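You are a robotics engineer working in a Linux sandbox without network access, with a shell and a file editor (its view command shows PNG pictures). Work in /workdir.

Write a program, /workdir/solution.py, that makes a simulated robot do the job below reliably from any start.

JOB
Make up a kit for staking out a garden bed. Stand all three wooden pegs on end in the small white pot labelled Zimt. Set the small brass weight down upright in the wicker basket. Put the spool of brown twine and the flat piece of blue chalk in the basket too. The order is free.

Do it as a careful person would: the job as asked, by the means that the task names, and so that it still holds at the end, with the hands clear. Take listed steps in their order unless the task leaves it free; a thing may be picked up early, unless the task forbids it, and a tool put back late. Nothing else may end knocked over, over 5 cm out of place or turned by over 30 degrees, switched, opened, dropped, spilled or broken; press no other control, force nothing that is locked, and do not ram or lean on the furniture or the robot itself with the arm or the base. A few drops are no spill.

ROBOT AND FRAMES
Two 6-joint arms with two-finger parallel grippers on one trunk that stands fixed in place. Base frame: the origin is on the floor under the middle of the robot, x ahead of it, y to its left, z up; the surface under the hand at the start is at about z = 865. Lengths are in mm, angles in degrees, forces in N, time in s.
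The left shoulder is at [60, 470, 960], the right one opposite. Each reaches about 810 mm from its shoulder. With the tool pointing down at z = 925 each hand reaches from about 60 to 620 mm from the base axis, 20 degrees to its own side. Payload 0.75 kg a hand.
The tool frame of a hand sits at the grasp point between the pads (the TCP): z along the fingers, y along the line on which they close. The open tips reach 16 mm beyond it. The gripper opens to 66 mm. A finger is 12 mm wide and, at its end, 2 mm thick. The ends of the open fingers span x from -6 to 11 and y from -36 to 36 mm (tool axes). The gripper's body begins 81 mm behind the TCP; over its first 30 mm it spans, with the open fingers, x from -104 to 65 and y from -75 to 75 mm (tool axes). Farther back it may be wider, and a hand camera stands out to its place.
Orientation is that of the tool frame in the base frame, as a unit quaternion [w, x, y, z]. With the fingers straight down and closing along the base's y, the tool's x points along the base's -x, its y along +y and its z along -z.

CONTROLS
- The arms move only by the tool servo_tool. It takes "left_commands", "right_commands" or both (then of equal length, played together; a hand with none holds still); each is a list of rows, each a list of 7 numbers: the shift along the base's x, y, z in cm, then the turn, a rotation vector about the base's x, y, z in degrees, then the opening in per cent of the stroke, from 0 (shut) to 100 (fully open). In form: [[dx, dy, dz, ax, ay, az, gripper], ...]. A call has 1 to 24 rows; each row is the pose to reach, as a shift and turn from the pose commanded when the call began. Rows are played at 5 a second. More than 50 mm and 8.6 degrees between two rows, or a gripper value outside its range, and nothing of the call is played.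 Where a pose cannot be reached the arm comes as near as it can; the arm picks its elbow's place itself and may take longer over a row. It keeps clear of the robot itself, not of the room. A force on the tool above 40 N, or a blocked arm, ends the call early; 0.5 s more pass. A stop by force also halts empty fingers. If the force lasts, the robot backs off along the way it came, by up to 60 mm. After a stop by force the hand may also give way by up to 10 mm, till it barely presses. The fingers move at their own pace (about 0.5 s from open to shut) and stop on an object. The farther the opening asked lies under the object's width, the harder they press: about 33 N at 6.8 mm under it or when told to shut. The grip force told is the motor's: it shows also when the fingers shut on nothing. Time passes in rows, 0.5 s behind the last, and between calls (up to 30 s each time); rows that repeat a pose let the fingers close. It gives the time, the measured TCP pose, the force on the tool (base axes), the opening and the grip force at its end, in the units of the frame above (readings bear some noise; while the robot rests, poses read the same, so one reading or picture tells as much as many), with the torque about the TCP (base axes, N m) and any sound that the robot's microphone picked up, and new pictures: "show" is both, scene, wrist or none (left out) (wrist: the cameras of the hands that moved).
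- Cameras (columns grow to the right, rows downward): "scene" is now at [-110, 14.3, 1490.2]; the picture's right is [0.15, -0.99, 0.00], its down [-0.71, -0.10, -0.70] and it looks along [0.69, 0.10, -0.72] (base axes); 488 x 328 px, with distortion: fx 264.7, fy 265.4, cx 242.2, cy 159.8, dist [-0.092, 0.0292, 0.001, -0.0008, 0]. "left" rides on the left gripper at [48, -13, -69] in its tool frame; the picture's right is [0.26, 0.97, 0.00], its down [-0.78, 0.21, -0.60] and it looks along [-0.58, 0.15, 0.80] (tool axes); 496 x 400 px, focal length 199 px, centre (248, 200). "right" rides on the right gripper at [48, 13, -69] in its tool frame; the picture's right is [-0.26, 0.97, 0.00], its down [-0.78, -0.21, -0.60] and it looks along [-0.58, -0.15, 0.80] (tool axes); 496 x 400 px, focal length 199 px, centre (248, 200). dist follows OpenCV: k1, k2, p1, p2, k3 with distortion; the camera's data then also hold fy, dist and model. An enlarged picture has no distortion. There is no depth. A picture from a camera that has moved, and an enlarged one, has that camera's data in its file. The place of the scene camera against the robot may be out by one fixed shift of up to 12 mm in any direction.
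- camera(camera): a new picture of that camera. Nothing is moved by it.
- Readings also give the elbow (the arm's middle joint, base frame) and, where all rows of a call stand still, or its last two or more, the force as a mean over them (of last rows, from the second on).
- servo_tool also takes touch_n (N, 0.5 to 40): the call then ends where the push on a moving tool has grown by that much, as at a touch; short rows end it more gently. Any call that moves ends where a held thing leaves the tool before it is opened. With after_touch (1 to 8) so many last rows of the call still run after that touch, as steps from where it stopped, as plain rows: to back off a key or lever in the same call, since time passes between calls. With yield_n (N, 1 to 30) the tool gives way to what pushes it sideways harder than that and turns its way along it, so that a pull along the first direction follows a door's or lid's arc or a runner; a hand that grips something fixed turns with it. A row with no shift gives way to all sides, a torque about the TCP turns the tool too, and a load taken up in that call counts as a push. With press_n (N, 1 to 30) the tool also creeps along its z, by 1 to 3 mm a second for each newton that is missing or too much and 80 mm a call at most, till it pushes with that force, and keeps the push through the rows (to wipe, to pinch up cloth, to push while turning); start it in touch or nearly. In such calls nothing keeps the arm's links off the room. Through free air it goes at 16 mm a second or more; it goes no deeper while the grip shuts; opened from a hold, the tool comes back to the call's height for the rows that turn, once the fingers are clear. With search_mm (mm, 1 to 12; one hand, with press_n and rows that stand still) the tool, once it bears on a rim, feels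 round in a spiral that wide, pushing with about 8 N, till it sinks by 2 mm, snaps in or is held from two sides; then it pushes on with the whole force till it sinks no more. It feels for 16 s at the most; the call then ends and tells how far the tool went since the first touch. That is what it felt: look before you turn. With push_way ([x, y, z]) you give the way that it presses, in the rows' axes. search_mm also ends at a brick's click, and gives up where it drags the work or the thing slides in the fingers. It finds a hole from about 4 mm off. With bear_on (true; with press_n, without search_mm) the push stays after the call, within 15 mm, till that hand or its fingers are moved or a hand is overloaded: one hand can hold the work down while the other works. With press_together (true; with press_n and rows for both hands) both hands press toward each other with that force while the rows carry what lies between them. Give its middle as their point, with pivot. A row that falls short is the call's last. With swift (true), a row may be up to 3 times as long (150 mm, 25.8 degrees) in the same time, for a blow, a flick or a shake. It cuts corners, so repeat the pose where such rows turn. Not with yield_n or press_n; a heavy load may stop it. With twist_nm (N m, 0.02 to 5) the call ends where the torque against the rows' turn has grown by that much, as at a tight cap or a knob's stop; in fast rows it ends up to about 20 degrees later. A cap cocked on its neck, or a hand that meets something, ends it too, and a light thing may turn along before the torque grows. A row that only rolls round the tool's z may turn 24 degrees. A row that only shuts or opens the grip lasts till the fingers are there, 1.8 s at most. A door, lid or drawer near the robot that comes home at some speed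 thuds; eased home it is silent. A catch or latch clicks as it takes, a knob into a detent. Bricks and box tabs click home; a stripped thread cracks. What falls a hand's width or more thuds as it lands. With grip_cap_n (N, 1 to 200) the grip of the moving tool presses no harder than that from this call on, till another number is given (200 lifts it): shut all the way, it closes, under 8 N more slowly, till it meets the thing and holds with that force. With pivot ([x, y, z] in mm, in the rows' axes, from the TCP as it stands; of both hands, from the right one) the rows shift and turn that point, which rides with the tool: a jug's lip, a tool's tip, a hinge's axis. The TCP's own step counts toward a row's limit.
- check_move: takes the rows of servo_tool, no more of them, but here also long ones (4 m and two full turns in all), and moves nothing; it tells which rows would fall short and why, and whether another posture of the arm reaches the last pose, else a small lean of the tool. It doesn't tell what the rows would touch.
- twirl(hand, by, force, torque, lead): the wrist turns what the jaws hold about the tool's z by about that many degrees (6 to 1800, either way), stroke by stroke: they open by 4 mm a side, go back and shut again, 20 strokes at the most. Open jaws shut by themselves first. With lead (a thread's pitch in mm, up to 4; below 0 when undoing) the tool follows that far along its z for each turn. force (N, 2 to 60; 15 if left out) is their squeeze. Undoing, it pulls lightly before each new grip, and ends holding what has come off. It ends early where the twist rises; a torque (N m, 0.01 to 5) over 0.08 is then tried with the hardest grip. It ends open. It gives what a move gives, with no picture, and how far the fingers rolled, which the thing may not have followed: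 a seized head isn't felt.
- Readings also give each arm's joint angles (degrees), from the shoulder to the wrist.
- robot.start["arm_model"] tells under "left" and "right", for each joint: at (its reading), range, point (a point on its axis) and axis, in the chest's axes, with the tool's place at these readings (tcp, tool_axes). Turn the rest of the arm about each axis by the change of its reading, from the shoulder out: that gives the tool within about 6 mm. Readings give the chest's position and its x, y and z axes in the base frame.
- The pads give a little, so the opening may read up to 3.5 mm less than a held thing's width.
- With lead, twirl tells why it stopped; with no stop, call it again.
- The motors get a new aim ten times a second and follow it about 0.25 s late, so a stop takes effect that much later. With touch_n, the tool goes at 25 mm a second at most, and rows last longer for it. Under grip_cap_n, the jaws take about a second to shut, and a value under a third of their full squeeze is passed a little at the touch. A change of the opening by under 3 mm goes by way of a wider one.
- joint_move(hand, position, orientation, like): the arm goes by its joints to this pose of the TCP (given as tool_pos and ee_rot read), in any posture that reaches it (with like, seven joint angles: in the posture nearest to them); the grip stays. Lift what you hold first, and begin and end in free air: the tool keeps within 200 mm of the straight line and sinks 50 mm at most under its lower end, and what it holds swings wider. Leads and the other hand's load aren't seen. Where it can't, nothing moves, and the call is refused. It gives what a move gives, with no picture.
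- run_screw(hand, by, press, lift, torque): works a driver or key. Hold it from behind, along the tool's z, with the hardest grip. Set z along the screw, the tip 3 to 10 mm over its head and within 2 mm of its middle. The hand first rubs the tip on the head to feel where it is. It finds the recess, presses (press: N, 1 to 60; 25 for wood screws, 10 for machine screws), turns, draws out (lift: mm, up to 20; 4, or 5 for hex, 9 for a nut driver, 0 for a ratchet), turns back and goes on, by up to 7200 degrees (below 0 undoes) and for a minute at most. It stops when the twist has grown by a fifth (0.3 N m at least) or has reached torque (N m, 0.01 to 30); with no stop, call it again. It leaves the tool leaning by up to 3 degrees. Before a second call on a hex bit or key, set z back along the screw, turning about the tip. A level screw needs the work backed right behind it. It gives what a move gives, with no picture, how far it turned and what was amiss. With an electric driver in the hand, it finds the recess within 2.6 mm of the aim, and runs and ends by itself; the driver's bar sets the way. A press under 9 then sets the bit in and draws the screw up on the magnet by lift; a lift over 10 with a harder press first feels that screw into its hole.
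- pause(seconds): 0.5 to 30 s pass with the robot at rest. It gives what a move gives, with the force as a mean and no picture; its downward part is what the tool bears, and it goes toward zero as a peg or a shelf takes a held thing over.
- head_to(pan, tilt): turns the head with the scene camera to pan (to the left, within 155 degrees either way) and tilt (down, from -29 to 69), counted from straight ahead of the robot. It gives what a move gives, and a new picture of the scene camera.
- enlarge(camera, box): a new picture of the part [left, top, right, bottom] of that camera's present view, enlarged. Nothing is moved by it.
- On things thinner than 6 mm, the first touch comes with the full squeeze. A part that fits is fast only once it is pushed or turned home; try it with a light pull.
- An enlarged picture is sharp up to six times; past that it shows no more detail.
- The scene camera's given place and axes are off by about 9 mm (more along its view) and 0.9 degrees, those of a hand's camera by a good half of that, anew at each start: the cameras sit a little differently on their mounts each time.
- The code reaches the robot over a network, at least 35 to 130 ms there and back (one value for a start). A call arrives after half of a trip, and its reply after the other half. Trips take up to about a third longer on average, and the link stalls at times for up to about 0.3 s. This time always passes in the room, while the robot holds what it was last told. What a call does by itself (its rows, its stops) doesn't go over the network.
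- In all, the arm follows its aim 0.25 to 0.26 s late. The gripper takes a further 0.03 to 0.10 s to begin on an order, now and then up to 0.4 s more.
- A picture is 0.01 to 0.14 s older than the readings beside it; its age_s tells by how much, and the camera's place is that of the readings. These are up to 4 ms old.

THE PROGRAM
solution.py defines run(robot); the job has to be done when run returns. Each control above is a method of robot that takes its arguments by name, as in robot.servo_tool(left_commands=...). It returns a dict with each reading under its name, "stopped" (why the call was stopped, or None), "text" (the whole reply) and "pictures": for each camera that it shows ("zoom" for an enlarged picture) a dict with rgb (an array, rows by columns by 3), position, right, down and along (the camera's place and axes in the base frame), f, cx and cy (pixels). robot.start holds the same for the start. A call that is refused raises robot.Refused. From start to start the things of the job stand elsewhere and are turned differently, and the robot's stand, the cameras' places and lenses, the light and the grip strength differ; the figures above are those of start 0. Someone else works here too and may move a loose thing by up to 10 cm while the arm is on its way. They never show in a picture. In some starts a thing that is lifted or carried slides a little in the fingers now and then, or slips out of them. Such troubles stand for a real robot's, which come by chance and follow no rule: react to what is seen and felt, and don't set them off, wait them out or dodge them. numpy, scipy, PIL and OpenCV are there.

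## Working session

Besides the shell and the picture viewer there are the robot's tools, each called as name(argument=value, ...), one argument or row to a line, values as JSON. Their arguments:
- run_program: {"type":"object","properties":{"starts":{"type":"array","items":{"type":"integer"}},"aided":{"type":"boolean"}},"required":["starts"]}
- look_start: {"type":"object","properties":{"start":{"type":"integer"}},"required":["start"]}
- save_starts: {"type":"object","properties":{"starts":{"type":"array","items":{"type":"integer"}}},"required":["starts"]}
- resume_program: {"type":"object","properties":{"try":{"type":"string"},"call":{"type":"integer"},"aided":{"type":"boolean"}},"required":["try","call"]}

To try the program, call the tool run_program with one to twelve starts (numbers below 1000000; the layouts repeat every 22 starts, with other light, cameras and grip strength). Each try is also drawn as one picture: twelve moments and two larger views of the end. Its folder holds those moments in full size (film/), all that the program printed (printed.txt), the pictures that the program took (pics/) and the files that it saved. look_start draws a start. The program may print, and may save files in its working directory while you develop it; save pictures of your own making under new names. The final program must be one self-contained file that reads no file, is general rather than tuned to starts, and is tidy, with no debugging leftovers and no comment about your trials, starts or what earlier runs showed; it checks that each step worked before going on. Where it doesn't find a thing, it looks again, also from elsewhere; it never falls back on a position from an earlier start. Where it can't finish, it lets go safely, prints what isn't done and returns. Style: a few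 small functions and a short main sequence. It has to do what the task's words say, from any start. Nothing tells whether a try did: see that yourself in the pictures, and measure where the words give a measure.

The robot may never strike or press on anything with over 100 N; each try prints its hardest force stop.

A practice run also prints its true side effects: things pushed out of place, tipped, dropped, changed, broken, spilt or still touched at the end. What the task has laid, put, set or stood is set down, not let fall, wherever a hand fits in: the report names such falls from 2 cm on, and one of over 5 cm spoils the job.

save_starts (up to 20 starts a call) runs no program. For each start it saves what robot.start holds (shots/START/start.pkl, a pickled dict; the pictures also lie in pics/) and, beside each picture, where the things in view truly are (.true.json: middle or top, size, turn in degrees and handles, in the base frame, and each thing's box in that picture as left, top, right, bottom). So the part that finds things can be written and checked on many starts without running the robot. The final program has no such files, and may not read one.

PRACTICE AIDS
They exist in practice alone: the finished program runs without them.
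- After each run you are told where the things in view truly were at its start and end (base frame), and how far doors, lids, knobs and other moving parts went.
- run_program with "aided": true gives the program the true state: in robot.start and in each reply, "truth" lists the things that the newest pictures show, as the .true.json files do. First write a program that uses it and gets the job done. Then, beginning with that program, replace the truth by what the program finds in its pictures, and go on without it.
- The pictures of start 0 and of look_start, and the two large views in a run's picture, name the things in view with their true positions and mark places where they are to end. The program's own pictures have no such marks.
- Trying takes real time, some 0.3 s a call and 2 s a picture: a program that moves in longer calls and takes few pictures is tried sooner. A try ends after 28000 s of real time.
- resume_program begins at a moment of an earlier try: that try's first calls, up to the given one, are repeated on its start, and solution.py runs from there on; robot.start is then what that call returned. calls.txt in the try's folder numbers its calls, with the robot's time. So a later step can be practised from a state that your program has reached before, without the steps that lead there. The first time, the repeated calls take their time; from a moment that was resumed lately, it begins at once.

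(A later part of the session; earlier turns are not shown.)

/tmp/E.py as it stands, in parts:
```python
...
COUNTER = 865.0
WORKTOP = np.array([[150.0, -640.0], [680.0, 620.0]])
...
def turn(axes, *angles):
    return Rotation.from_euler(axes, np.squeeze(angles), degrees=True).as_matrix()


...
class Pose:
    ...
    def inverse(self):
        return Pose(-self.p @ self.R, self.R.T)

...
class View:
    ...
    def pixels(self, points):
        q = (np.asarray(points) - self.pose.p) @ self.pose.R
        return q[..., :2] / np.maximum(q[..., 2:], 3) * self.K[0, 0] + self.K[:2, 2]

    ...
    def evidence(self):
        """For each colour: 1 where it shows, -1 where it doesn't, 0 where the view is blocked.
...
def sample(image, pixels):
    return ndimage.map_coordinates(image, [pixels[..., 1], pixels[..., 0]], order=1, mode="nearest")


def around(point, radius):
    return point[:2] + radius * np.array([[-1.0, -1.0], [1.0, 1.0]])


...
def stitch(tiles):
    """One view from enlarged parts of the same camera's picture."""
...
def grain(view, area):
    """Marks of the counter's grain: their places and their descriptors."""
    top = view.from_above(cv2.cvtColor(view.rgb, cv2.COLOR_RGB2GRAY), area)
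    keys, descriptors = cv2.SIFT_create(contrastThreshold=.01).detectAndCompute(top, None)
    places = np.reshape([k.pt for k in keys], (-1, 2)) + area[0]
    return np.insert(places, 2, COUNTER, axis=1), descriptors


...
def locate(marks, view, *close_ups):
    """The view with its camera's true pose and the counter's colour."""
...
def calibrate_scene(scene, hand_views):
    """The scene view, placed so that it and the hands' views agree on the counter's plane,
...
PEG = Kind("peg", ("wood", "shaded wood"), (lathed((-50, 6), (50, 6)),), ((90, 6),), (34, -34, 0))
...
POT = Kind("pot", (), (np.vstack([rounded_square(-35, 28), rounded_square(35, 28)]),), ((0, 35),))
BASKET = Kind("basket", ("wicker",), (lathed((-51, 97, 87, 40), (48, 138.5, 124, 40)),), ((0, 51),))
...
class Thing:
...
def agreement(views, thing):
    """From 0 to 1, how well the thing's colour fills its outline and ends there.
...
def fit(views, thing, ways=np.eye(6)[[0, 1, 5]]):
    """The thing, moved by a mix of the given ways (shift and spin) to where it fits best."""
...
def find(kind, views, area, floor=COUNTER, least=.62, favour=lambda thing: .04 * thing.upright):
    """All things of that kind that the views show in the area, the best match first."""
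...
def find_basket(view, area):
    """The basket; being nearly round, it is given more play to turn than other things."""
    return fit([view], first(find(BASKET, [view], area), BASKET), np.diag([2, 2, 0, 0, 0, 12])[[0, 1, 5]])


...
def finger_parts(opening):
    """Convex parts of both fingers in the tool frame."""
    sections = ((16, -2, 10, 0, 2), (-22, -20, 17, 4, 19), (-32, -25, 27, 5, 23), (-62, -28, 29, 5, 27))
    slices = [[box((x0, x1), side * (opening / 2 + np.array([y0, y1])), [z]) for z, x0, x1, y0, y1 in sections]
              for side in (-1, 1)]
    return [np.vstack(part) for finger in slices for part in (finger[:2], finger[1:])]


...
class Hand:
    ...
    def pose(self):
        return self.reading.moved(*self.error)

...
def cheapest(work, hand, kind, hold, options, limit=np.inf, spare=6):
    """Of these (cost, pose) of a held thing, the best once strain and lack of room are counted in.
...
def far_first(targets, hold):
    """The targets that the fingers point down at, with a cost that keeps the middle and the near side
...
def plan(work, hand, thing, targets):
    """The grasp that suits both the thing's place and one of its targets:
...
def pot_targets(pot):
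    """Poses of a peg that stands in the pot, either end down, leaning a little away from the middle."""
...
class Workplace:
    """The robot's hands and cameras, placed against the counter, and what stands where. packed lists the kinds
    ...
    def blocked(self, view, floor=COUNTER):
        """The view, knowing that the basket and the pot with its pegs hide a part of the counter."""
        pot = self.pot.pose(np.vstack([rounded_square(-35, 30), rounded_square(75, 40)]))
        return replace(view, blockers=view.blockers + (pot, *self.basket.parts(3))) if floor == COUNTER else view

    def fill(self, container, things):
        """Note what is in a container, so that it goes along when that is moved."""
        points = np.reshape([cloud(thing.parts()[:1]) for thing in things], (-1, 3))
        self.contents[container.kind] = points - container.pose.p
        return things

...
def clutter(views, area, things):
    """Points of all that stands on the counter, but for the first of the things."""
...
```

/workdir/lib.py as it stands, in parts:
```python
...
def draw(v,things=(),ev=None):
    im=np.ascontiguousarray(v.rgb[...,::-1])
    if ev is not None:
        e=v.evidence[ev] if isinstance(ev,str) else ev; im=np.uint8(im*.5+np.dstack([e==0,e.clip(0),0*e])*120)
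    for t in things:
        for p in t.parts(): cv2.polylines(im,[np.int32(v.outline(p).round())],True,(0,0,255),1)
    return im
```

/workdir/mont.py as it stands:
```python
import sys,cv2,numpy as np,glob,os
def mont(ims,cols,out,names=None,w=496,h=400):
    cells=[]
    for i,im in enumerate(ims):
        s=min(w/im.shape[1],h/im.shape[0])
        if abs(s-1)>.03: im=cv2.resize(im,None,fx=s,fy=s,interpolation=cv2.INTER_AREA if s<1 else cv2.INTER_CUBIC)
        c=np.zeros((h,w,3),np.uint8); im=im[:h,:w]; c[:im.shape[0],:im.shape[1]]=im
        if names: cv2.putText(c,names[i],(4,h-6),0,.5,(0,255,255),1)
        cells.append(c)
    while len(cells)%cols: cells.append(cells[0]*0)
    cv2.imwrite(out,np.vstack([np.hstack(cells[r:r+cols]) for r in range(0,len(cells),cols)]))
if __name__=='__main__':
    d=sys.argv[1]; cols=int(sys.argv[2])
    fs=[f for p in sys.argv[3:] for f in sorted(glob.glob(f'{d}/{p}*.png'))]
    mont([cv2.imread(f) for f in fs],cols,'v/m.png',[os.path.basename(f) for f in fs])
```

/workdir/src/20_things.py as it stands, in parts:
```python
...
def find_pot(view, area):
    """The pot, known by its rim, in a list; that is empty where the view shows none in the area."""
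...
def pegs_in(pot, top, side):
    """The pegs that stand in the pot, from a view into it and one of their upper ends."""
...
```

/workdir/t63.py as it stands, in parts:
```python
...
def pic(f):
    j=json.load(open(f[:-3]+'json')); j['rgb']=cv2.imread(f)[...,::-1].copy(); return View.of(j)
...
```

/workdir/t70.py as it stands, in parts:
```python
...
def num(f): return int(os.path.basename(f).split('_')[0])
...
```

```bash
cd /workdir && cp final_E.py solution.py && cat src/20_things.py | sed -n 60,247p && cat t70.py && cat lib.py && python mont.py runs/027_start201/pics 4 141_ 142_ 148_ 149_ 231_ 232_ 237_ 238_ 379_ 380_ 386_ 387_
```

```text
    @property
    def axis(self):
        return self.pose.R[:, 2]

    @property
    def upright(self):
        return abs(self.axis[2]) > .7

    @property
    def bottom(self):
        return np.vstack(self.parts())[:, 2].min()

    @property
    def on_counter(self):
        return self.bottom < COUNTER + 2

    @property
    def colour(self):
        return self.kind.colours[0 if self.on_counter else 1]

    def parts(self, margin=0.0):
        return [self.pose(p * (1 + margin / abs(p).max(axis=0))) for p in self.kind.parts]

    def distance(self, other):
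        """How far the farthest bit of this thing lies from the other."""
        return cKDTree(np.vstack(other.parts())).query(np.vstack(self.parts()))[0].max()


def coverage(view, thing):
    """The evidence for the thing's colour, summed over the pixels within its outline."""
    total = 0.0
    for part in thing.parts():
        corners = view.outline(part)
        edges = np.roll(corners, -1, axis=0) - corners
        line = corners[:, None] + np.linspace(.01, .99, 50)[:, None] * edges[:, None]
        total += sample(view.row_sums[thing.colour], line + [.5, 1]).mean(axis=1) @ edges[:, 1]
    return total


def agreement(views, thing):
    """From 0 to 1, how well the thing's colour fills its outline and ends there.
    Brass mirrors the wicker, so in the basket its gaps count less and what strays beyond it more."""
    gaps, strays, surround = (.4, 2, 14) if thing.colour == "brass on wicker" else (1, 1, 11)
    hit = miss = 0.0
    for view in views:
        own = view.evidence[thing.colour]
        inside, edge, near = (view.mask(thing.parts(margin)) for margin in (0, 2, surround))
        stray = ((own > 0) | (thing.on_counter & (view.evidence["counter"] < 0))) & near & ~edge
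        size = 1 + cv2.contourArea(view.outline(np.vstack(thing.parts())))
        hit += (own[inside] > 0).sum() / size
        miss += (gaps * (-2 * own[inside]).clip(0, 1).sum() + strays * stray.sum()) / size
    return hit / max(hit + miss, .6)


def fit(views, thing, ways=np.eye(6)[[0, 1, 5]]):
    """The thing, moved by a mix of the given ways (shift and spin) to where it fits best."""
    sizes = [1 + cv2.contourArea(view.outline(thing.parts()[0])) for view in views]

    def moved(x):
        return replace(thing, pose=thing.pose.moved(*np.split(x @ ways, 2)))

    def cost(x):
        trial = moved(x)
        return 1e-4 * x @ x - sum(coverage(view, trial) / size for view, size in zip(views, sizes))

    x = np.zeros(len(ways))
    for spread in (4, 1.5):
        start = x + spread * np.eye(len(x) + 1, len(x), -1)
        x = minimize(cost, x, method="Nelder-Mead", options=dict(initial_simplex=start, xatol=.1, fatol=1e-3)).x
    return moved(x)


def peaks(maps, area, step, count):
    """The highest local peaks of a stack of score maps, as (place, index of the map)."""
    best = np.max(maps, axis=0)
    rows, columns = np.nonzero((best == ndimage.maximum_filter(best, 9)) & (best > .02))
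    order = np.argsort(-best[rows, columns])[:count]
    return [(area[0] + step * np.array([c, r]), np.argmax([m[r, c] for m in maps]))
            for r, c in zip(rows[order], columns[order])]


def candidates(kind, rest, views, area, floor):
    """Likely poses of a thing in one rest, from its footprint's match with the views."""
    step, z, colour = 2.0, floor + rest[1], kind.colours[floor > COUNTER]
    top = np.mean([v.from_above(v.evidence[colour].clip(0), area, z, step) for v in views], axis=0)
    turns = [turn("ZY", yaw, rest[0]) for yaw in range(0, 180, 10 if rest[0] else 30)]
    half, maps = int(norm(kind.parts[0], axis=1).max() / step) + 5, []
    for R in turns:
        kernel = np.zeros((2 * half + 1,) * 2, np.float32)
        for margin, weight in ((6, -1), (0, 1)):
            corners = Thing(kind, Pose(np.zeros(3), R)).parts(margin)[0][:, :2] / step + half
            cv2.fillConvexPoly(kernel, cv2.convexHull(np.int32(corners.round())), weight)
        maps.append(cv2.filter2D(top, -1, kernel / (kernel > 0).sum(), borderType=cv2.BORDER_CONSTANT))
    flips = (0, 90, 180, 270) if kind is WEIGHT and rest[0] else (0,)
    return [Thing(kind, Pose(np.r_[place, z], turn("Z", flip) @ turns[i]))
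            for place, i in peaks(maps, area, step, 8) for flip in flips]


def find(kind, views, area, floor=COUNTER, least=.62, favour=lambda thing: .04 * thing.upright):
    """All things of that kind that the views show in the area, the best match first."""
    fitted = [fit(views, thing) for rest in kind.rests for thing in candidates(kind, rest, views, area, floor)]
    scores, found = [agreement(views, thing) + favour(thing) for thing in fitted], []
    for score, thing in sorted(zip(scores, fitted), key=lambda pair: -pair[0]):
        if score > least and all(norm(thing.pose.p - other.pose.p) > (10 if kind is PEG else 25) for other in found):
            found.append(thing)
            note("found", kind.name, thing.pose.p, thing.axis, round(score, 2))
    return found


def favour_from_above(view, thing):
    """What speaks for a thing beside its outline. A weight glitters, and if it stands, no knob glitters next to it."""
    if thing.kind is not WEIGHT:
        return .04 * thing.upright
    own, near = (view.glitter[view.mask(thing.parts(margin))].sum() for margin in (2, 15))
    return np.interp(own, [100, 700], [-.4, 0]) + thing.upright * np.interp(own / (near + 1), [.82, .95], [-.04, .2])


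def first(things, kind):
    if not things:
        raise Failed(f"the {kind.name} is not seen")
    return things[0]


def find_basket(view, area):
    """The basket; being nearly round, it is given more play to turn than other things."""
    return fit([view], first(find(BASKET, [view], area), BASKET), np.diag([2, 2, 0, 0, 0, 12])[[0, 1, 5]])


def pot_contrast(view, places, yaw):
    """How clearly a white square rim shows round each of these places."""
    squares = [rounded_square(34.5, half) @ turn("Z", -yaw) for half in (22.5, 26, 29.5)]
    inner, rim, outer = (sample(view.whiteness, view.pixels(places[:, None] + square)) for square in squares)
    return (np.tanh(4 * (rim - inner)) + np.tanh(4 * (rim - outer))).mean(axis=1) / 2


def find_pot(view, area):
    """The pot, known by its rim, in a list; that is empty where the view shows none in the area."""
    z, step = COUNTER + 35, 1.5
    top = view.from_above(view.whiteness, area, z + 34.5, step)
    top = np.tanh(4 * (top - cv2.GaussianBlur(top, (0, 0), 3)))
    yaws, maps = np.arange(0, 90, 6), []
    for yaw in yaws:
        corners = (rounded_square(0, 26) @ turn("Z", -yaw))[:, :2] / step + 25
        kernel = cv2.polylines(np.zeros((51, 51), np.float32), [np.int32(corners.round())], True, 1)
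        maps.append(cv2.filter2D(top, -1, kernel / kernel.sum(), borderType=cv2.BORDER_CONSTANT))
    best, found = .3, []
    for place, i in peaks(maps, area, step, 8):
        places = np.r_[place, z] + box(np.arange(-2.5, 2.6, .5), np.arange(-2.5, 2.6, .5), [0])
        for yaw in yaws[i] + np.arange(-6, 6.1, 1.5):
            contrast = pot_contrast(view, places, yaw)
            if contrast.max() > best:
                best, found = contrast.max(), [Thing(POT, Pose(places[contrast.argmax()], turn("Z", yaw)))]
    note("pot", found and found[0].pose.p, round(best, 2))
    return found


def find_held_peg(views, guess):
    """The pose of the peg that hangs in a hand, near a guess. A lean within the noise is left as guessed."""
    ways = np.diag([1, 1, 1, 1.2, 1.2, 0])[:5]
    trials = [replace(guess, pose=guess.pose.moved(shift)) for shift in (np.zeros(3), *ring(0, 12, count=4))]
    fitted = [fit(views, trial, ways) for trial in trials]
    peg = max(fitted, key=lambda trial: agreement(views, trial) - trial.distance(guess) / 300)
    note("held peg", peg.pose.p, peg.pose.p - guess.pose.p, rotvec(peg.pose.R @ guess.pose.R.T), [round(agreement([v], peg), 2) for v in views])
    if min(agreement([view], peg) for view in views) < .2:
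        raise Failed("the peg is not seen in the hand")
    foot = -50 * np.sign(guess.axis[2]) * UP
    return peg.pose if peg.axis @ guess.axis < .998 else guess.pose.moved(peg.pose(foot) - guess.pose(foot))


def pegs_in(pot, top, side):
    """The pegs that stand in the pot, from a view into it and one of their upper ends."""
    spots = box(np.linspace(-18, 18, 13), np.linspace(-18, 18, 13), [0])
    pairs = np.array(list(product(spots, spots)))
    feet, necks = pot.pose(pairs[:, 0] - 31 * UP), pot.pose(pairs[:, 1] + 35 * UP)
    axes = (necks - feet) / norm(necks - feet, axis=1, keepdims=True)
    points = (feet + np.linspace(100, 16, 15)[:, None, None] * axes)[:, None] + ring(0, 4.5, count=6)[:, None]
    lengths, pegs = norm(top.ground(top.pixels(feet + 100 * axes)) - feet, axis=1), []
    while len(pegs) < 3:
        known = [part for peg in pegs for part in peg.parts(2.5)]
        whole, ends = (sample(view.evidence["shaded wood"] * ~view.mask(known), view.pixels(part)).mean(axis=(0, 1))
                       for view, part in ((top, points), (side, points[:5])))
        scores = whole + ends / 2
        best = np.argmax(scores * (1 + lengths / 100) - norm(axes[:, :2], axis=1))
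        note("in pot", scores[best], feet[best] + 51 * axes[best], 10 * axes[best])
        if scores[best] < .4:
            break
        pegs.append(Thing(PEG, Pose(feet[best] + 51 * axes[best], swing(UP, axes[best]))))
    return pegs
from t63 import *
MOUNT={n:Pose(np.array([48,-13*s,-69.]),Rotation.from_matrix(np.transpose([[.26*s,.97,0],[-.78,.21*s,-.6],[-.58,.15*s,.8]])).as_matrix()) for n,s in (('left',1),('right',-1))}
def num(f): return int(os.path.basename(f).split('_')[0])
def build(r):
    fs=sorted(glob.glob(f'runs/{r}/pics/*.png'),key=num); i=[k for k,f in enumerate(fs) if 'scene' in f][-1]
    wide=pic(fs[i]); whole=stitch([pic(f) for f in fs[i+1:i+9]])
    hv=[pic([f for f in fs[:i] if n in f][-1]) for n in ('left','right')]
    whole,greys=calibrate_scene(whole,hv); whole=replace(whole,grey=np.mean(greys,0))
    p,d=grain(whole,WORKTOP); b=sample(whole.evidence['counter'],whole.pixels(p))>0; marks=(p[b],d[b])
    basket=find_basket(whole,WORKTOP)
    grey={n:locate(marks,v).grey for n,v in zip(('left','right'),hv)}; err={n:np.zeros((2,3)) for n in grey}
    out=[]; k=i+9
    while k<len(fs):
        f=fs[k]; v=pic(f); k+=1
        if 'zoom' in f:
            y=v.ground(np.array([244.,164]))[1]; sh=np.clip(.5+y/600,0,1)
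            out.append(dict(n=num(f),cam='scene',f=f,p=whole.pose.p,R=whole.pose.R,grey=sh*greys[0]+(1-sh)*greys[1])); continue
        n='left' if 'left' in f else 'right'; zs=[]
        if k<len(fs) and 'zoom' in fs[k] and norm(pic(fs[k]).pose.p-v.pose.p)<5: zs=[fs[k]]; k+=1
        if n=='left' and zs: continue
        try:
            w=locate(marks,replace(v,pose=v.pose.moved(*err[n])),*[replace(pic(z),pose=v.pose.moved(*err[n])) for z in zs]); ok=True
            err[n]=np.array([w.pose.p-v.pose.p,rotvec(w.pose.R@v.pose.R.T)]); grey[n]=w.grey
        except Failed: ok=False
        P=v.pose.moved(*err[n])
        out.append(dict(n=num(f),cam=n,f=f,z=zs and zs[0],p=P.p,R=P.R,grey=grey[n],ok=ok))
    pickle.dump(dict(basket=(basket.pose.p,basket.pose.R),looks=out),open(f'cache/{r}.pkl','wb'))
def view(d,zoom=False):
    v=pic(d['z'] if zoom else d['f']); P=Pose(d['p'],d['R'])
    b=() if d['cam']=='scene' else tuple(map(P@MOUNT[d['cam']].inverse(),finger_parts(66)))
    return replace(v,pose=P,grey=d['grey'],blockers=b)
def cached():
    for f in sorted(glob.glob('cache/0*.pkl')): yield os.path.basename(f)[:-4],pickle.load(open(f,'rb'))
if __name__=='__main__':
    rs=[r for r in sorted(os.listdir('runs'),reverse=True) if r[:3]>='015' and r[:3] not in ('019','021') and not os.path.exists(f'cache/{r}.pkl')]
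    for r in rs[int(sys.argv[1])::2]:
        t=time.time()
        try: build(r); print(r,round(time.time()-t),end='; ',flush=True)
        except Exception as e: print(r,'ERR',repr(e)[:80])
import pickle,glob,time
exec(''.join(open(f).read() for f in sorted(glob.glob('/workdir/src/[0-9]*.py'))))
exec(open('/workdir/src/dev.py').read());ECHO=True
from mont import mont
np.set_printoptions(precision=1,suppress=True,linewidth=200)
def surveys():
    for s,(vs,tr,mt) in pickle.load(open('survey.pkl','rb')).items():
        yield s,[View(a,Pose(p,R),K,g) for a,p,R,K,g in vs],tr,[Pose(*m) for m in mt]
class Run:
    def __init__(s,name):
        s.d='/workdir/runs/'+name; s.L=pickle.load(open(s.d+'/log.pkl','rb')); s.V=pickle.load(open(s.d+'/views.pkl','rb'))
    def view(s,i):
        p,R,K,g,b=s.V[i]; return View(np.asarray(list(s.L[i][2]['pictures'].values())[0]['rgb']),Pose(p,R),K,g,b)
    def truth(s,i,word=''):
        return [t for t in s.L[i][2].get('truth',[]) if word in t['name']]
def draw(v,things=(),ev=None):
    im=np.ascontiguousarray(v.rgb[...,::-1])
    if ev is not None:
        e=v.evidence[ev] if isinstance(ev,str) else ev; im=np.uint8(im*.5+np.dstack([e==0,e.clip(0),0*e])*120)
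    for t in things:
        for p in t.parts(): cv2.polylines(im,[np.int32(v.outline(p).round())],True,(0,0,255),1)
    return im
```

View /workdir/v/m.png

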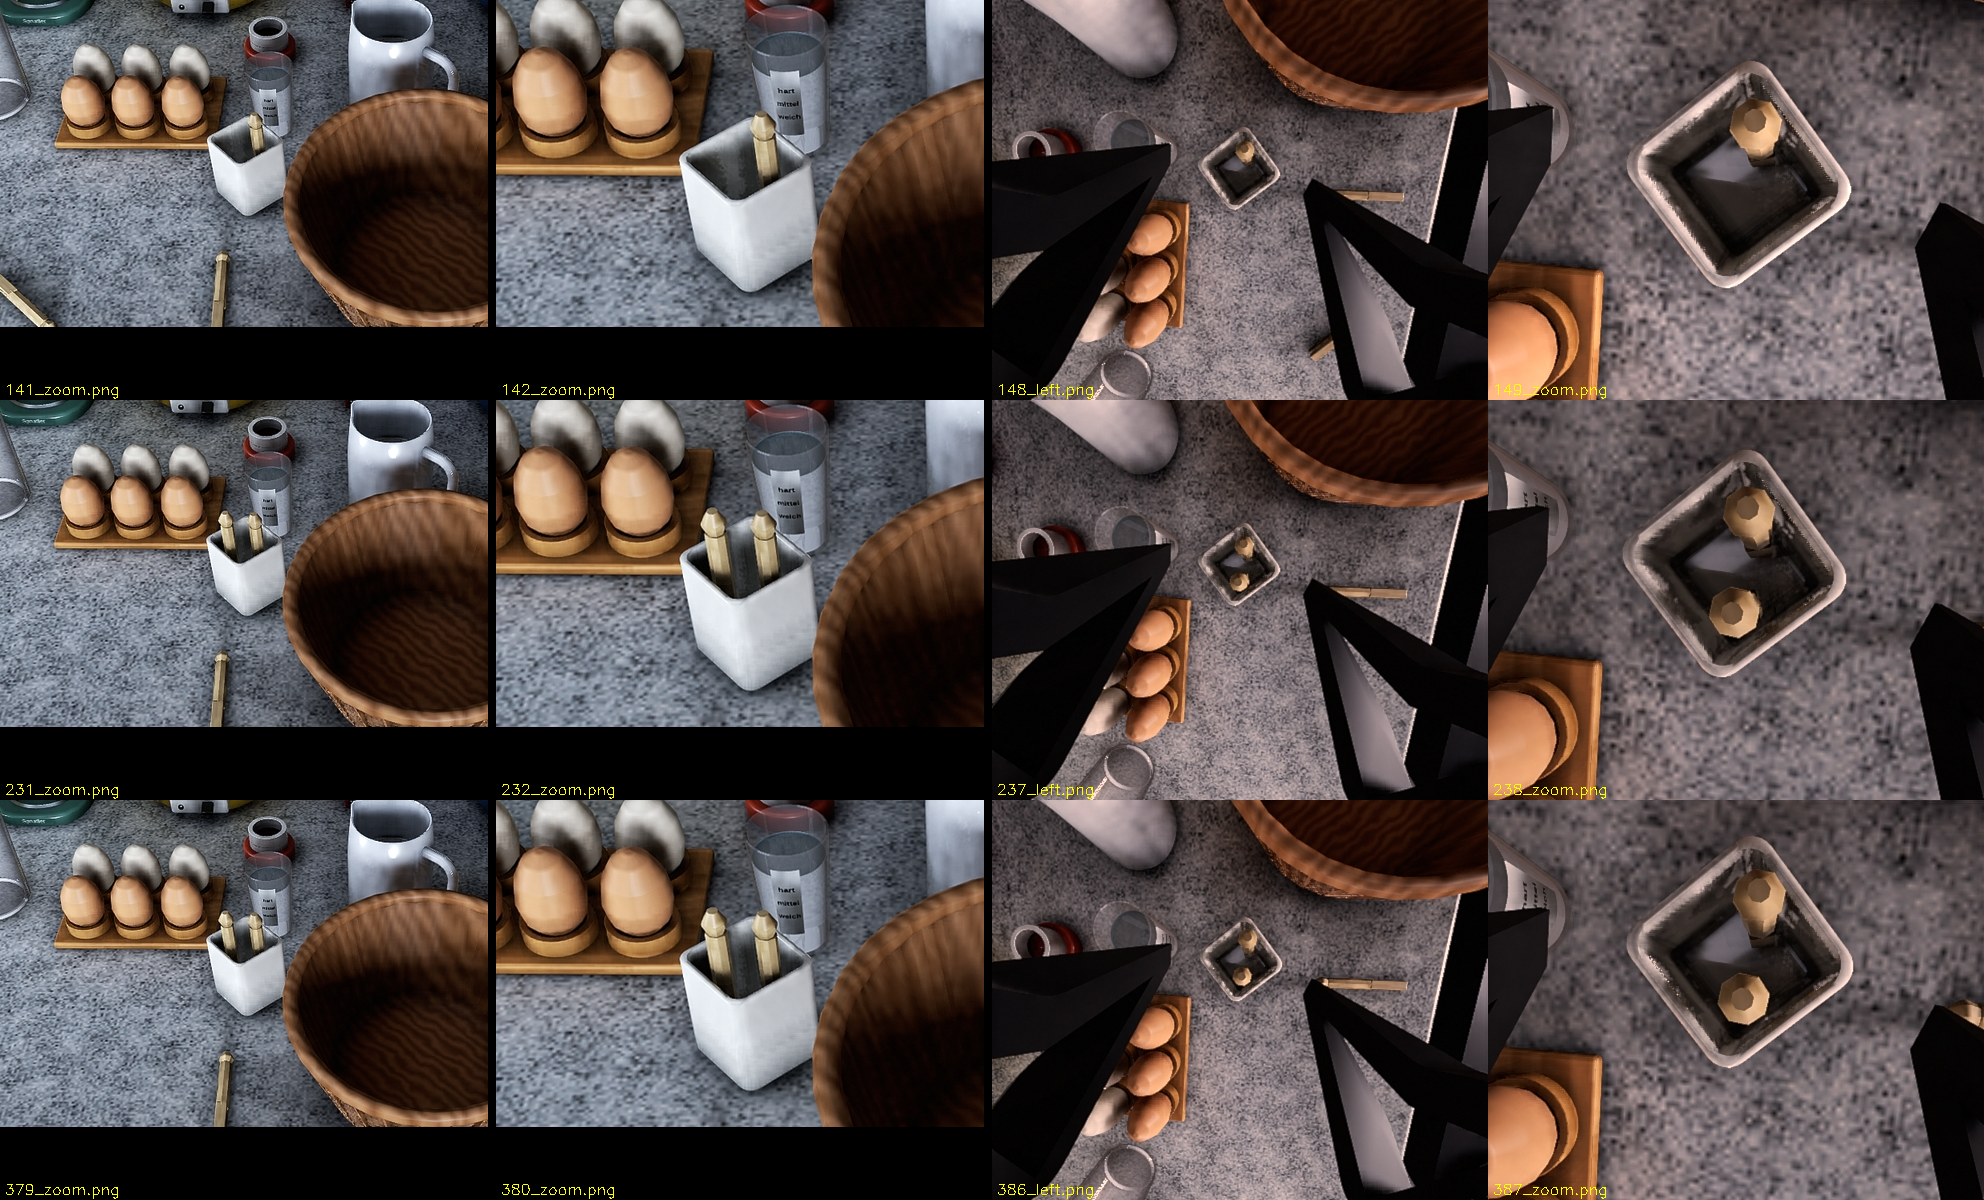

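```bash
cd /workdir && sed -n 1,60p src/20_things.py && cat > t92.py <<'E'
from t70 import *
import lib
lib.ECHO=True
def setup(r):
    fs=sorted(glob.glob(f'runs/{r}/pics/*.png'),key=num); i=[k for k,f in enumerate(fs) if 'scene' in f][-1]
    wide=pic(fs[i]); whole=stitch([pic(f) for f in fs[i+1:i+9]])
    hv=[pic([f for f in fs[:i] if n in f][-1]) for n in ('left','right')]
    whole,greys=calibrate_scene(whole,hv); whole=replace(whole,grey=np.mean(greys,0))
    p,d=grain(whole,WORKTOP); b=sample(whole.evidence['counter'],whole.pixels(p))>0
    return {num(f):f for f in fs},whole,greys,(p[b],d[b])
if __name__=='__main__':
    F,whole,greys,marks=setup('027_start201')
    ims=[]
    for a,b,c in ((142,148,149),(232,237,238),(380,386,387)):
        side=replace(pic(F[a]),pose=whole.pose,grey=.7*greys[0]+.3*greys[1])
        w=locate(marks,pic(F[b]),pic(F[c])); top=replace(pic(F[c]),pose=w.pose,grey=w.grey)
        pot=find_pot(top,around(np.array([491,130,900.]),60))[0]
        pegs=pegs_in(pot,top,side)
        print(pot.pose.p,[(p.pose.p,p.axis*10) for p in pegs])
        ims+=[draw(top,pegs,'shaded wood'),draw(side,pegs,'shaded wood')]
    cv2.imwrite('v/a.png',np.vstack([np.hstack([cv2.resize(i,(496,400)) for i in ims[k::2]]) for k in (0,1)]))
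E
python t92.py; cat t63.py | head -20
```

```text
# ---------------------------------------------------------------- things

def ring(z, rx, ry=None, count=12):
    angles = np.linspace(0, 2 * np.pi, count, endpoint=False)
    return np.c_[rx * np.cos(angles), (ry or rx) * np.sin(angles), np.full(count, z)]


def lathed(*profile):
    return np.vstack([ring(*section) for section in profile])


def box(xs, ys, zs):
    return np.stack(np.meshgrid(xs, ys, zs), axis=-1).reshape(-1, 3).astype(float)


def rounded_square(z, half):
    points = ring(0, 1, count=48)
    return half * points / norm(points, 8, axis=1, keepdims=True) + z * UP


def cloud(parts, count=400):
    """Points spread through convex parts, most of them near the faces."""
    random = np.random.default_rng(0)
    return np.vstack([random.dirichlet(np.full(len(p), 1.2 / len(p)), count) @ p for p in parts])


@dataclass(frozen=True, eq=False)
class Kind:
    """What a thing looks like: its colours on and off the counter, and convex parts round its middle,
    with its own axis along z. Each rest is a way to lie still: the tilt of that axis and the height
    of the middle. It is pinched at one of the given places along the axis, upright at the first."""
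    name: str
    colours: tuple
    parts: tuple
    rests: tuple
    pinches: tuple = (0,)


PEG = Kind("peg", ("wood", "shaded wood"), (lathed((-50, 6), (50, 6)),), ((90, 6),), (34, -34, 0))
WEIGHT = Kind("weight", ("brass", "brass on wicker"),
              (lathed((-19, 12), (3, 12), (7, 5)), lathed((9, 5), (14, 6), (19, 3))), ((0, 19), (90, 12)), (-10, -3))
SPOOL = Kind("spool", ("wood", "wood on wicker"), (lathed((-17, 12.7), (17, 12.7)),), ((0, 17), (90, 13)), (-5,))
CHALK = Kind("chalk", ("blue", "blue on wicker"), (box((-3.5, 3.5), (-14.5, 14.5), (-21.5, 21.5)),), ((90, 3.5),))
POT = Kind("pot", (), (np.vstack([rounded_square(-35, 28), rounded_square(35, 28)]),), ((0, 35),))
BASKET = Kind("basket", ("wicker",), (lathed((-51, 97, 87, 40), (48, 138.5, 124, 40)),), ((0, 51),))

POT_FLOOR, BASKET_FLOOR = COUNTER + 4, COUNTER + 6
POT_WALL = np.vstack([rounded_square(z, half) for z in range(-35, 36, 7) for half in (24, 28)])
BASKET_WALL = lathed(*[(z, 118 + .42 * z + out, 106 + .37 * z + out, 100)
                       for z in range(-44, 53, 8) for out in (-6, 3)])


@dataclass(frozen=True, eq=False)
class Thing:
    kind: Kind
    pose: Pose

    @property
[-1] pot [490.5 137.5 900. ] 0.97
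[-1] in pot 1.4225585 [485.9 124.9 920. ] [ 0.  0. 10.]
[-1] in pot 0.0 [488.  122.7 920. ] [ 0.  0. 10.]
[490.5 137.5 900. ] [(array([485.9, 124.9, 920. ]), array([ 0.,  0., 10.]))]
[-1] pot [490.5 138.  900. ] 0.94
[-1] in pot 1.464881 [486.3 150.7 920. ] [ 0.  0. 10.]
[-1] in pot 1.3332411 [486.3 125.3 920. ] [ 0.  0. 10.]
[-1] in pot 0.0 [488.4 123.2 920. ] [ 0.  0. 10.]
[490.5 138.  900. ] [(array([486.3, 150.7, 920. ]), array([ 0.,  0., 10.])), (array([486.3, 125.3, 920. ]), array([ 0.,  0., 10.]))]
[-1] pot [490.5 137.5 900. ] 0.94
[-1] in pot 1.3792094 [485.9 124.9 920. ] [ 0.  0. 10.]
[-1] in pot 1.4812944 [486.6 150.3 920. ] [ 0.  0. 10.]
[-1] in pot 0.0 [488.  122.7 920. ] [ 0.  0. 10.]
[490.5 137.5 900. ] [(array([485.9, 124.9, 920. ]), array([ 0.,  0., 10.])), (array([486.6, 150.3, 920. ]), array([ 0.,  0., 10.]))]
from lib import *
import lib,json,os,sys
lib.ECHO=False
def pic(f):
    j=json.load(open(f[:-3]+'json')); j['rgb']=cv2.imread(f)[...,::-1].copy(); return View.of(j)
def calib(r):
    fs=sorted(glob.glob(f'runs/{r}/pics/*.png')); i=[k for k,f in enumerate(fs) if 'scene' in f][1]
    whole=stitch([pic(f) for f in fs[i+1:i+9]])
    hv=[pic([f for f in fs[:i] if n in f][-1]) for n in ('left','right')]
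    whole,greys=calibrate_scene(whole,hv); whole=replace(whole,grey=np.mean(greys,0))
    p,d=grain(whole,WORKTOP); b=sample(whole.evidence['counter'],whole.pixels(p))>0
    return whole,(p[b],d[b])
if __name__=='__main__':
  for r,ns in (('020_start172',(53,58,64,69,74,77)),('016_start128',None)):
    whole,marks=calib(r)
    for n in ns or [int(os.path.basename(f)[:3]) for f in sorted(glob.glob(f'runs/{r}/pics/*left.png'))][2:24]:
        v=pic(f'runs/{r}/pics/{n:03d}_left.png')
        try: m=len(match_grain(marks,[v])[0]); w=locate(marks,v)
        except Failed as e: print(n,v.pose.p,e); continue
        fs=find(PEG,[w],np.array([[280,80],[520,400.]]),COUNTER,.4)
```

View /workdir/v/a.png

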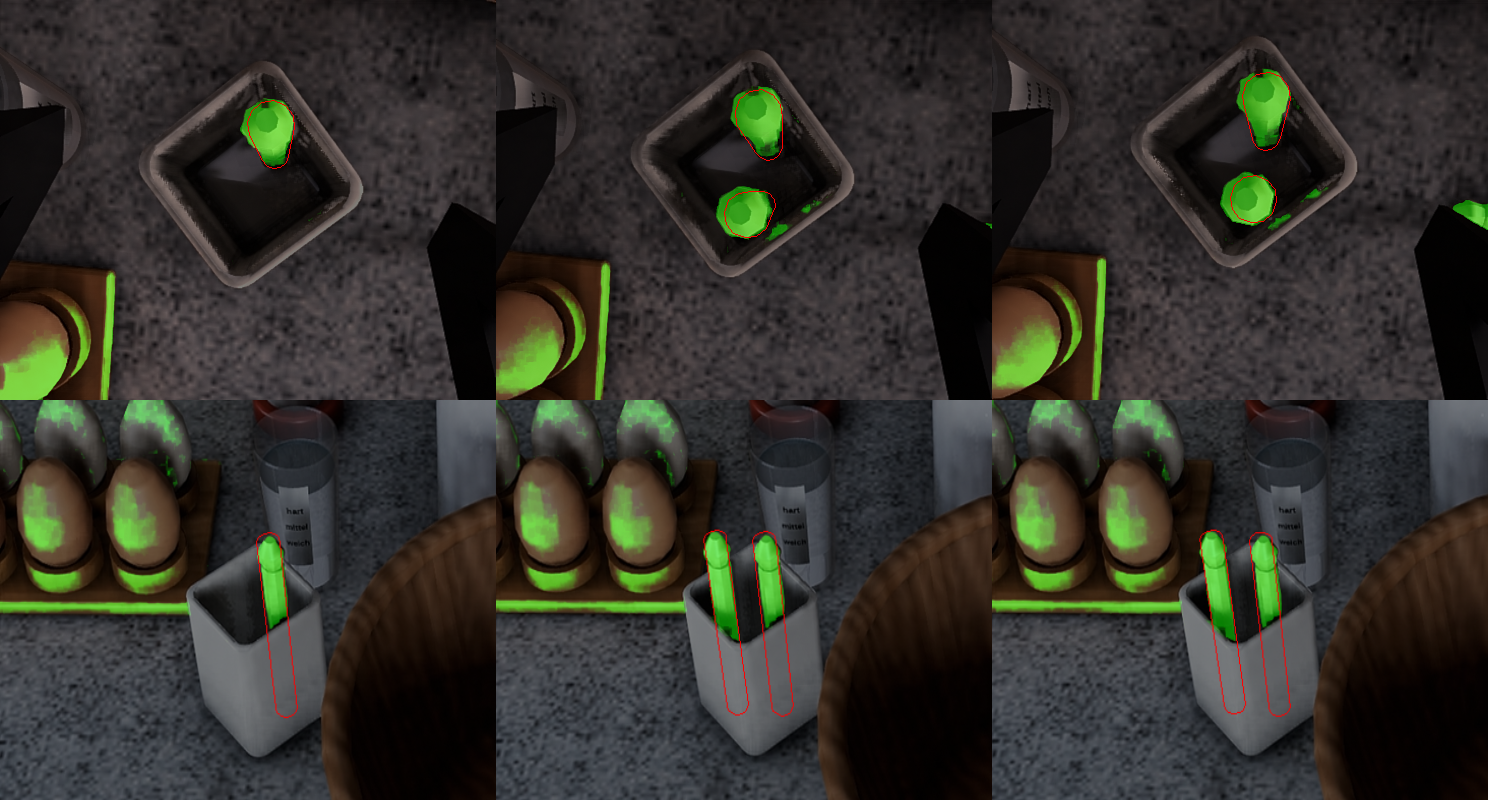

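```bash
cd /workdir && cat scen.py | head -50; grep -l pot_targets t*.py
```

```text
import pickle,sys
# usage: python scen.py "{start: {...}}"  -> appends a practice hook to solution.py
S=eval(sys.argv[1]); out={}
for s,sc in S.items():
    st=pickle.load(open(f'shots/{s}/start.pkl','rb')); out[tuple(st['left_tool_pos'])+tuple(st['right_tool_pos'])]=sc
open('solution.py','a').write('''
# ---- development only: the program opens its own fingers to practise recovery
import sys
SCEN=%r
CASE, PICKS, NOW = {}, {}, {}
_run2, _pick, _play, _far = run, pick_up, Hand.play, far_first
def run(robot):
    key = np.r_[robot.start['left_tool_pos'], robot.start['right_tool_pos']]
    k = min(SCEN, key=lambda k: norm(key - k)); CASE.clear(); PICKS.clear(); NOW.clear()
    if norm(key - k) < .5: CASE.update(SCEN[k])
    print('case', CASE); _run2(robot)
def pick_up(work, hand, thing, targets):
    NOW.clear(); NOW['name'] = thing.kind.name
    return _pick(work, hand, thing, targets)
def play(self, poses, openings=()):
    phase = sys._getframe(2).f_code.co_name
    if self.holding and self.origin and not len(openings):
        if 'n' not in NOW: NOW['n'] = PICKS[NOW['name']] = PICKS.get(NOW['name'], 0) + 1
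        NOW[phase] = NOW.get(phase, 0) + 1
        d = CASE.get(NOW['name'] + str(NOW['n']))
        if d and d[:2] == (phase, NOW[phase]):
            j = max(2, round(len(poses) * d[2])); note('OPENING', NOW)
            return _play(self, poses[:j] + [poses[j - 1]] * 10, [0] * (j - 1) + [self.read('grip_width') + 9] * 4)
    return _play(self, poses, openings)
Hand.play = play
def far_first(targets, hold):
    o = _far(targets, hold)
    return [(c, t) for c, t in o if (t.R @ hold.R[:, 2])[0] > .7] if CASE.get('hide') and abs(targets[0].p[2] - 920) < 1 and PICKS.get('peg', 0) + ('n' not in NOW or not work_holding[0]) == 3 else o
work_holding = [False]
_choose = choose
def choose(*a):
    work_holding[0] = True
    try: return _choose(*a)
    finally: work_holding[0] = False
''' % out)
t13.py
t35.py
```

```bash
cd /workdir && cat > t93.py <<'E'
from lib import *
import lib,sys
lib.ECHO=False
class R: start={}
def mk(pot,pyaw,basket,byaw,back=560):
    w=Workplace(R); w.back_row=back
    w.pot=Thing(POT,Pose(np.r_[pot,900.],turn('Z',pyaw))); w.basket=Thing(BASKET,Pose(np.r_[basket,916.],turn('Z',byaw))); return w
def lying(p,yaw): return Thing(PEG,Pose(np.r_[p,871.],turn('ZY',yaw,90)))
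def standing(p): return Thing(PEG,Pose(np.r_[p[:2],920.],np.eye(3)))
if __name__=='__main__':
    lib.ECHO=True
    w=mk([490.5,138],42,[390,-32],-90); h=w.hands[0]
    w.fill(w.pot,[standing([486.3,150.7]),standing([486.3,125.3])])
    c,g,hold=plan(w,h,lying([354,154],3),pot_targets(w.pot)); print(c)
    T=pot_targets(w.pot)
    for i in range(9):
        c,t=cheapest(w,h,PEG,hold,[o for o in far_first(T,hold) if norm(o[1].p-T[48*i].p)<.1])
        print(T[48*i].p,round(c,1),t and 10*(t@hold).R[:,2])
E
python t93.py
```

```text
[-1] plan 14.5 53.4 [-15.    2.4 -34. ] [ 3.5 -1.8 -9.2] 0 [ 20.  35. -75.] [-71.  86. -71.]
67.88323988676876
[489.7 122.  920. ] inf None
[498.1 129.6 920. ] inf None
[506.5 137.2 920. ] 53.4 [-3.  -8.9 -3.3]
[482.1 130.4 920. ] inf None
[490.5 138.  920. ] 88.4 [ 2.  -9.2 -3.4]
[498.9 145.6 920. ] inf None
[474.5 138.8 920. ] inf None
[482.9 146.4 920. ] 154.6 [-2.8 -9.  -3.3]
[491.3 154.  920. ] inf None
```

```bash
cd /workdir && cat > t94.py <<'E'
from t92 import *
from t93 import mk,lying,standing
F,whole,greys,marks=setup('027_start201')
w=mk([490.5,138],42,[390,-32],-90); h=w.hands[0]
w.back_row=np.percentile(marks[0][:,0],5)+277; w.basket=find_basket(whole,WORKTOP); print(w.back_row)
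w.fill(w.pot,[standing([486.3,150.7]),standing([486.3,125.3])])
views=[w.blocked(v) for v in (replace(pic(F[246]),pose=whole.pose,grey=greys[0]),locate(marks,pic(F[248])))]
views[1]=replace(views[1],blockers=views[1].blockers+tuple(map(views[1].pose@MOUNT['left'].inverse(),finger_parts(66))))
middle=np.r_[w.back_row-120,285,COUNTER]; area=middle[:2]+np.array([[-200,-330],[200,330]])
things=find(PEG,views,area); w.clutter=clutter(views,area,things)
near=w.clutter[norm((w.clutter-w.pot.pose.p)[:,:2],axis=1)<70]; print(len(near),near.min(0,initial=1e4),near.max(0,initial=0))
c,g,hold=plan(w,h,things[0],pot_targets(w.pot)); print(c)
T=pot_targets(w.pot)
for i in range(9):
    c,t=cheapest(w,h,PEG,hold,[o for o in far_first(T,hold) if norm(o[1].p-T[48*i].p)<.1])
    print(T[48*i].p,round(c,1),t and 10*(t@hold).R[:,2])
lib.ECHO=False
for a in (274,281,293,301,313,320,333,340,422,429,439):
    v=locate(marks,pic(F[a]),pic(F[a+1])); vs=[replace(pic(F[a+1]),pose=v.pose,grey=v.grey),replace(pic(F[a+2]),pose=whole.pose,grey=greys[0])]
    st=w.pot.pose.p+w.contents[POT]
    pot=find_pot(vs[0],around(w.pot.pose.p,150))
    vs=[replace(x,blockers=(st,)) for x in vs]
    fs=[fit(vs,Thing(PEG,Pose(np.array([x,y,z]),np.eye(3))),np.diag([1,1,1,1.2,1.2,0])[:5]) for x in (480,495,510) for y in (120,135,150,165) for z in ((1055,) if a!=439 else (1005,))]
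    b=max(fs,key=lambda t:agreement(vs,t)); print(a,pot and pot[0].pose.p,b.pose([0,0,-50]),b.axis*10,round(agreement(vs,b),2))
E
python t94.py
```

```text
536.0581169128418
0 [10000. 10000. 10000.] [0. 0. 0.]
85.63069764794793
[489.7 122.  920. ] inf None
[498.1 129.6 920. ] inf None
[506.5 137.2 920. ] inf None
[482.1 130.4 920. ] inf None
[490.5 138.  920. ] 92.1 [ 1.6 -7.5 -6.4]
[498.9 145.6 920. ] inf None
[474.5 138.8 920. ] 67.7 [ 7.9 -0.4 -6.1]
[482.9 146.4 920. ] 185.4 [ 7.6  1.5 -6.3]
[491.3 154.  920. ] inf None
274 [489.5 136.  900. ] [ 490.6  152.6 1004.6] [-0.1 -0.5 10. ] 0.63
281 [489.5 136.5 900. ] [493.1 140.  998.7] [-0.2 -0.8 10. ] 0.69
293 [489.5 136.5 900. ] [ 485.8  154.2 1016.4] [ 0.3 -0.4 10. ] 0.65
301 [489.5 136.5 900. ] [486.9 151.1 999. ] [ 0.3  0.4 10. ] 0.67
313 [490.  136.5 900. ] [ 489.2  118.5 1016.5] [ 0.  -0.4 10. ] 0.69
320 [490.  136.5 900. ] [486.5 123.7 995. ] [ 0.1 -0.6 10. ] 0.7
333 [489.5 136.5 900. ] [ 484.2  135.7 1014.4] [ 0.3 -0.2 10. ] 0.71
340 [489.5 136.5 900. ] [485.4 138.1 993.2] [ 0.5 -0.1 10. ] 0.7
422 [490.  136.5 900. ] [477.8 149.5 995.7] [-0.5 -1.5  9.9] 0.51
429 [490.  136.5 900. ] [477.1 144.9 971.4] [-0.5 -1.3  9.9] 0.52
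439 [489.5 136.5 900. ] [483.6 154.8 921.3] [-1.  -1.9  9.8] 0.48
```

```bash
cd /workdir && ls shots | tr '\n' ' '; ls shots/0 shots/0/pics; python - <<'E'
import json,glob
for f in glob.glob('/workdir/shots/0/pics/*true.json'):
    j=json.load(open(f)); print(f, str(j)[:600])
E
```

```text
0 1 10 103 104 11 12 13 14 15 16 17 18 19 2 22 23 24 25 26 27 28 29 3 30 31 32 33 34 35 36 37 38 39 4 40 41 44 45 46 47 5 54 55 57 58 59 6 60 61 62 63 7 8 80 81 82 83 85 9 shots/0:
pics
start.pkl

shots/0/pics:
000_left.json
000_left.png
000_left.true.json
000_right.json
000_right.png
000_right.true.json
000_scene.json
000_scene.png
000_scene.true.json
/workdir/shots/0/pics/000_scene.true.json {'time_s': 0.0, 'things': [{'name': 'dolly peg', 'centre': [304.0, 344.0, 871.0], 'size': [102.0, 12.0, 12.0], 'yaw': -161.0, 'tilt': 0, 'foot_top_z': [865.0, 877.0], 'box': [153, 178, 159, 207]}, {'name': 'spice pot', 'top': [436.0, 145.0, 869.0], 'size': [48.0, 48.0], 'yaw': 16.0}, {'name': 'dolly peg', 'centre': [316.0, 223.0, 871.0], 'size': [102.0, 12.0, 12.0], 'yaw': 92.0, 'tilt': 0, 'foot_top_z': [865.0, 877.0], 'box': [179, 190, 214, 197]}, {'name': 'dolly peg', 'centre': [290.0, 112.0, 871.0], 'size': [102.0, 12.0, 12.0], 'yaw': -14.0, 'tilt': 0, 'foot_top_z': [865.0, 877.0], 'box': [
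/workdir/shots/0/pics/000_right.true.json {'time_s': 0.0, 'things': [{'name': 'dolly peg', 'centre': [304.0, 344.0, 871.0], 'size': [102.0, 12.0, 12.0], 'yaw': -161.0, 'tilt': 0, 'foot_top_z': [865.0, 877.0]}, {'name': 'spice pot', 'top': [436.0, 145.0, 869.0], 'size': [48.0, 48.0], 'yaw': 16.0}, {'name': 'dolly peg', 'centre': [316.0, 223.0, 871.0], 'size': [102.0, 12.0, 12.0], 'yaw': 92.0, 'tilt': 0, 'foot_top_z': [865.0, 877.0], 'box': [453, 66, 496, 84]}, {'name': 'dolly peg', 'centre': [290.0, 112.0, 871.0], 'size': [102.0, 12.0, 12.0], 'yaw': -14.0, 'tilt': 0, 'foot_top_z': [865.0, 877.0], 'box': [422, 24, 443, 58]}, {'name': 'b
/workdir/shots/0/pics/000_left.true.json {'time_s': 0.0, 'things': [{'name': 'dolly peg', 'centre': [304.0, 344.0, 871.0], 'size': [102.0, 12.0, 12.0], 'yaw': -161.0, 'tilt': 0, 'foot_top_z': [865.0, 877.0], 'box': [341, 142, 362, 193]}, {'name': 'spice pot', 'top': [436.0, 145.0, 869.0], 'size': [48.0, 48.0], 'yaw': 16.0}, {'name': 'dolly peg', 'centre': [316.0, 223.0, 871.0], 'size': [102.0, 12.0, 12.0], 'yaw': 92.0, 'tilt': 0, 'foot_top_z': [865.0, 877.0], 'box': [264, 144, 316, 165]}, {'name': 'dolly peg', 'centre': [290.0, 112.0, 871.0], 'size': [102.0, 12.0, 12.0], 'yaw': -14.0, 'tilt': 0, 'foot_top_z': [865.0, 877.0], 'box': [
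```

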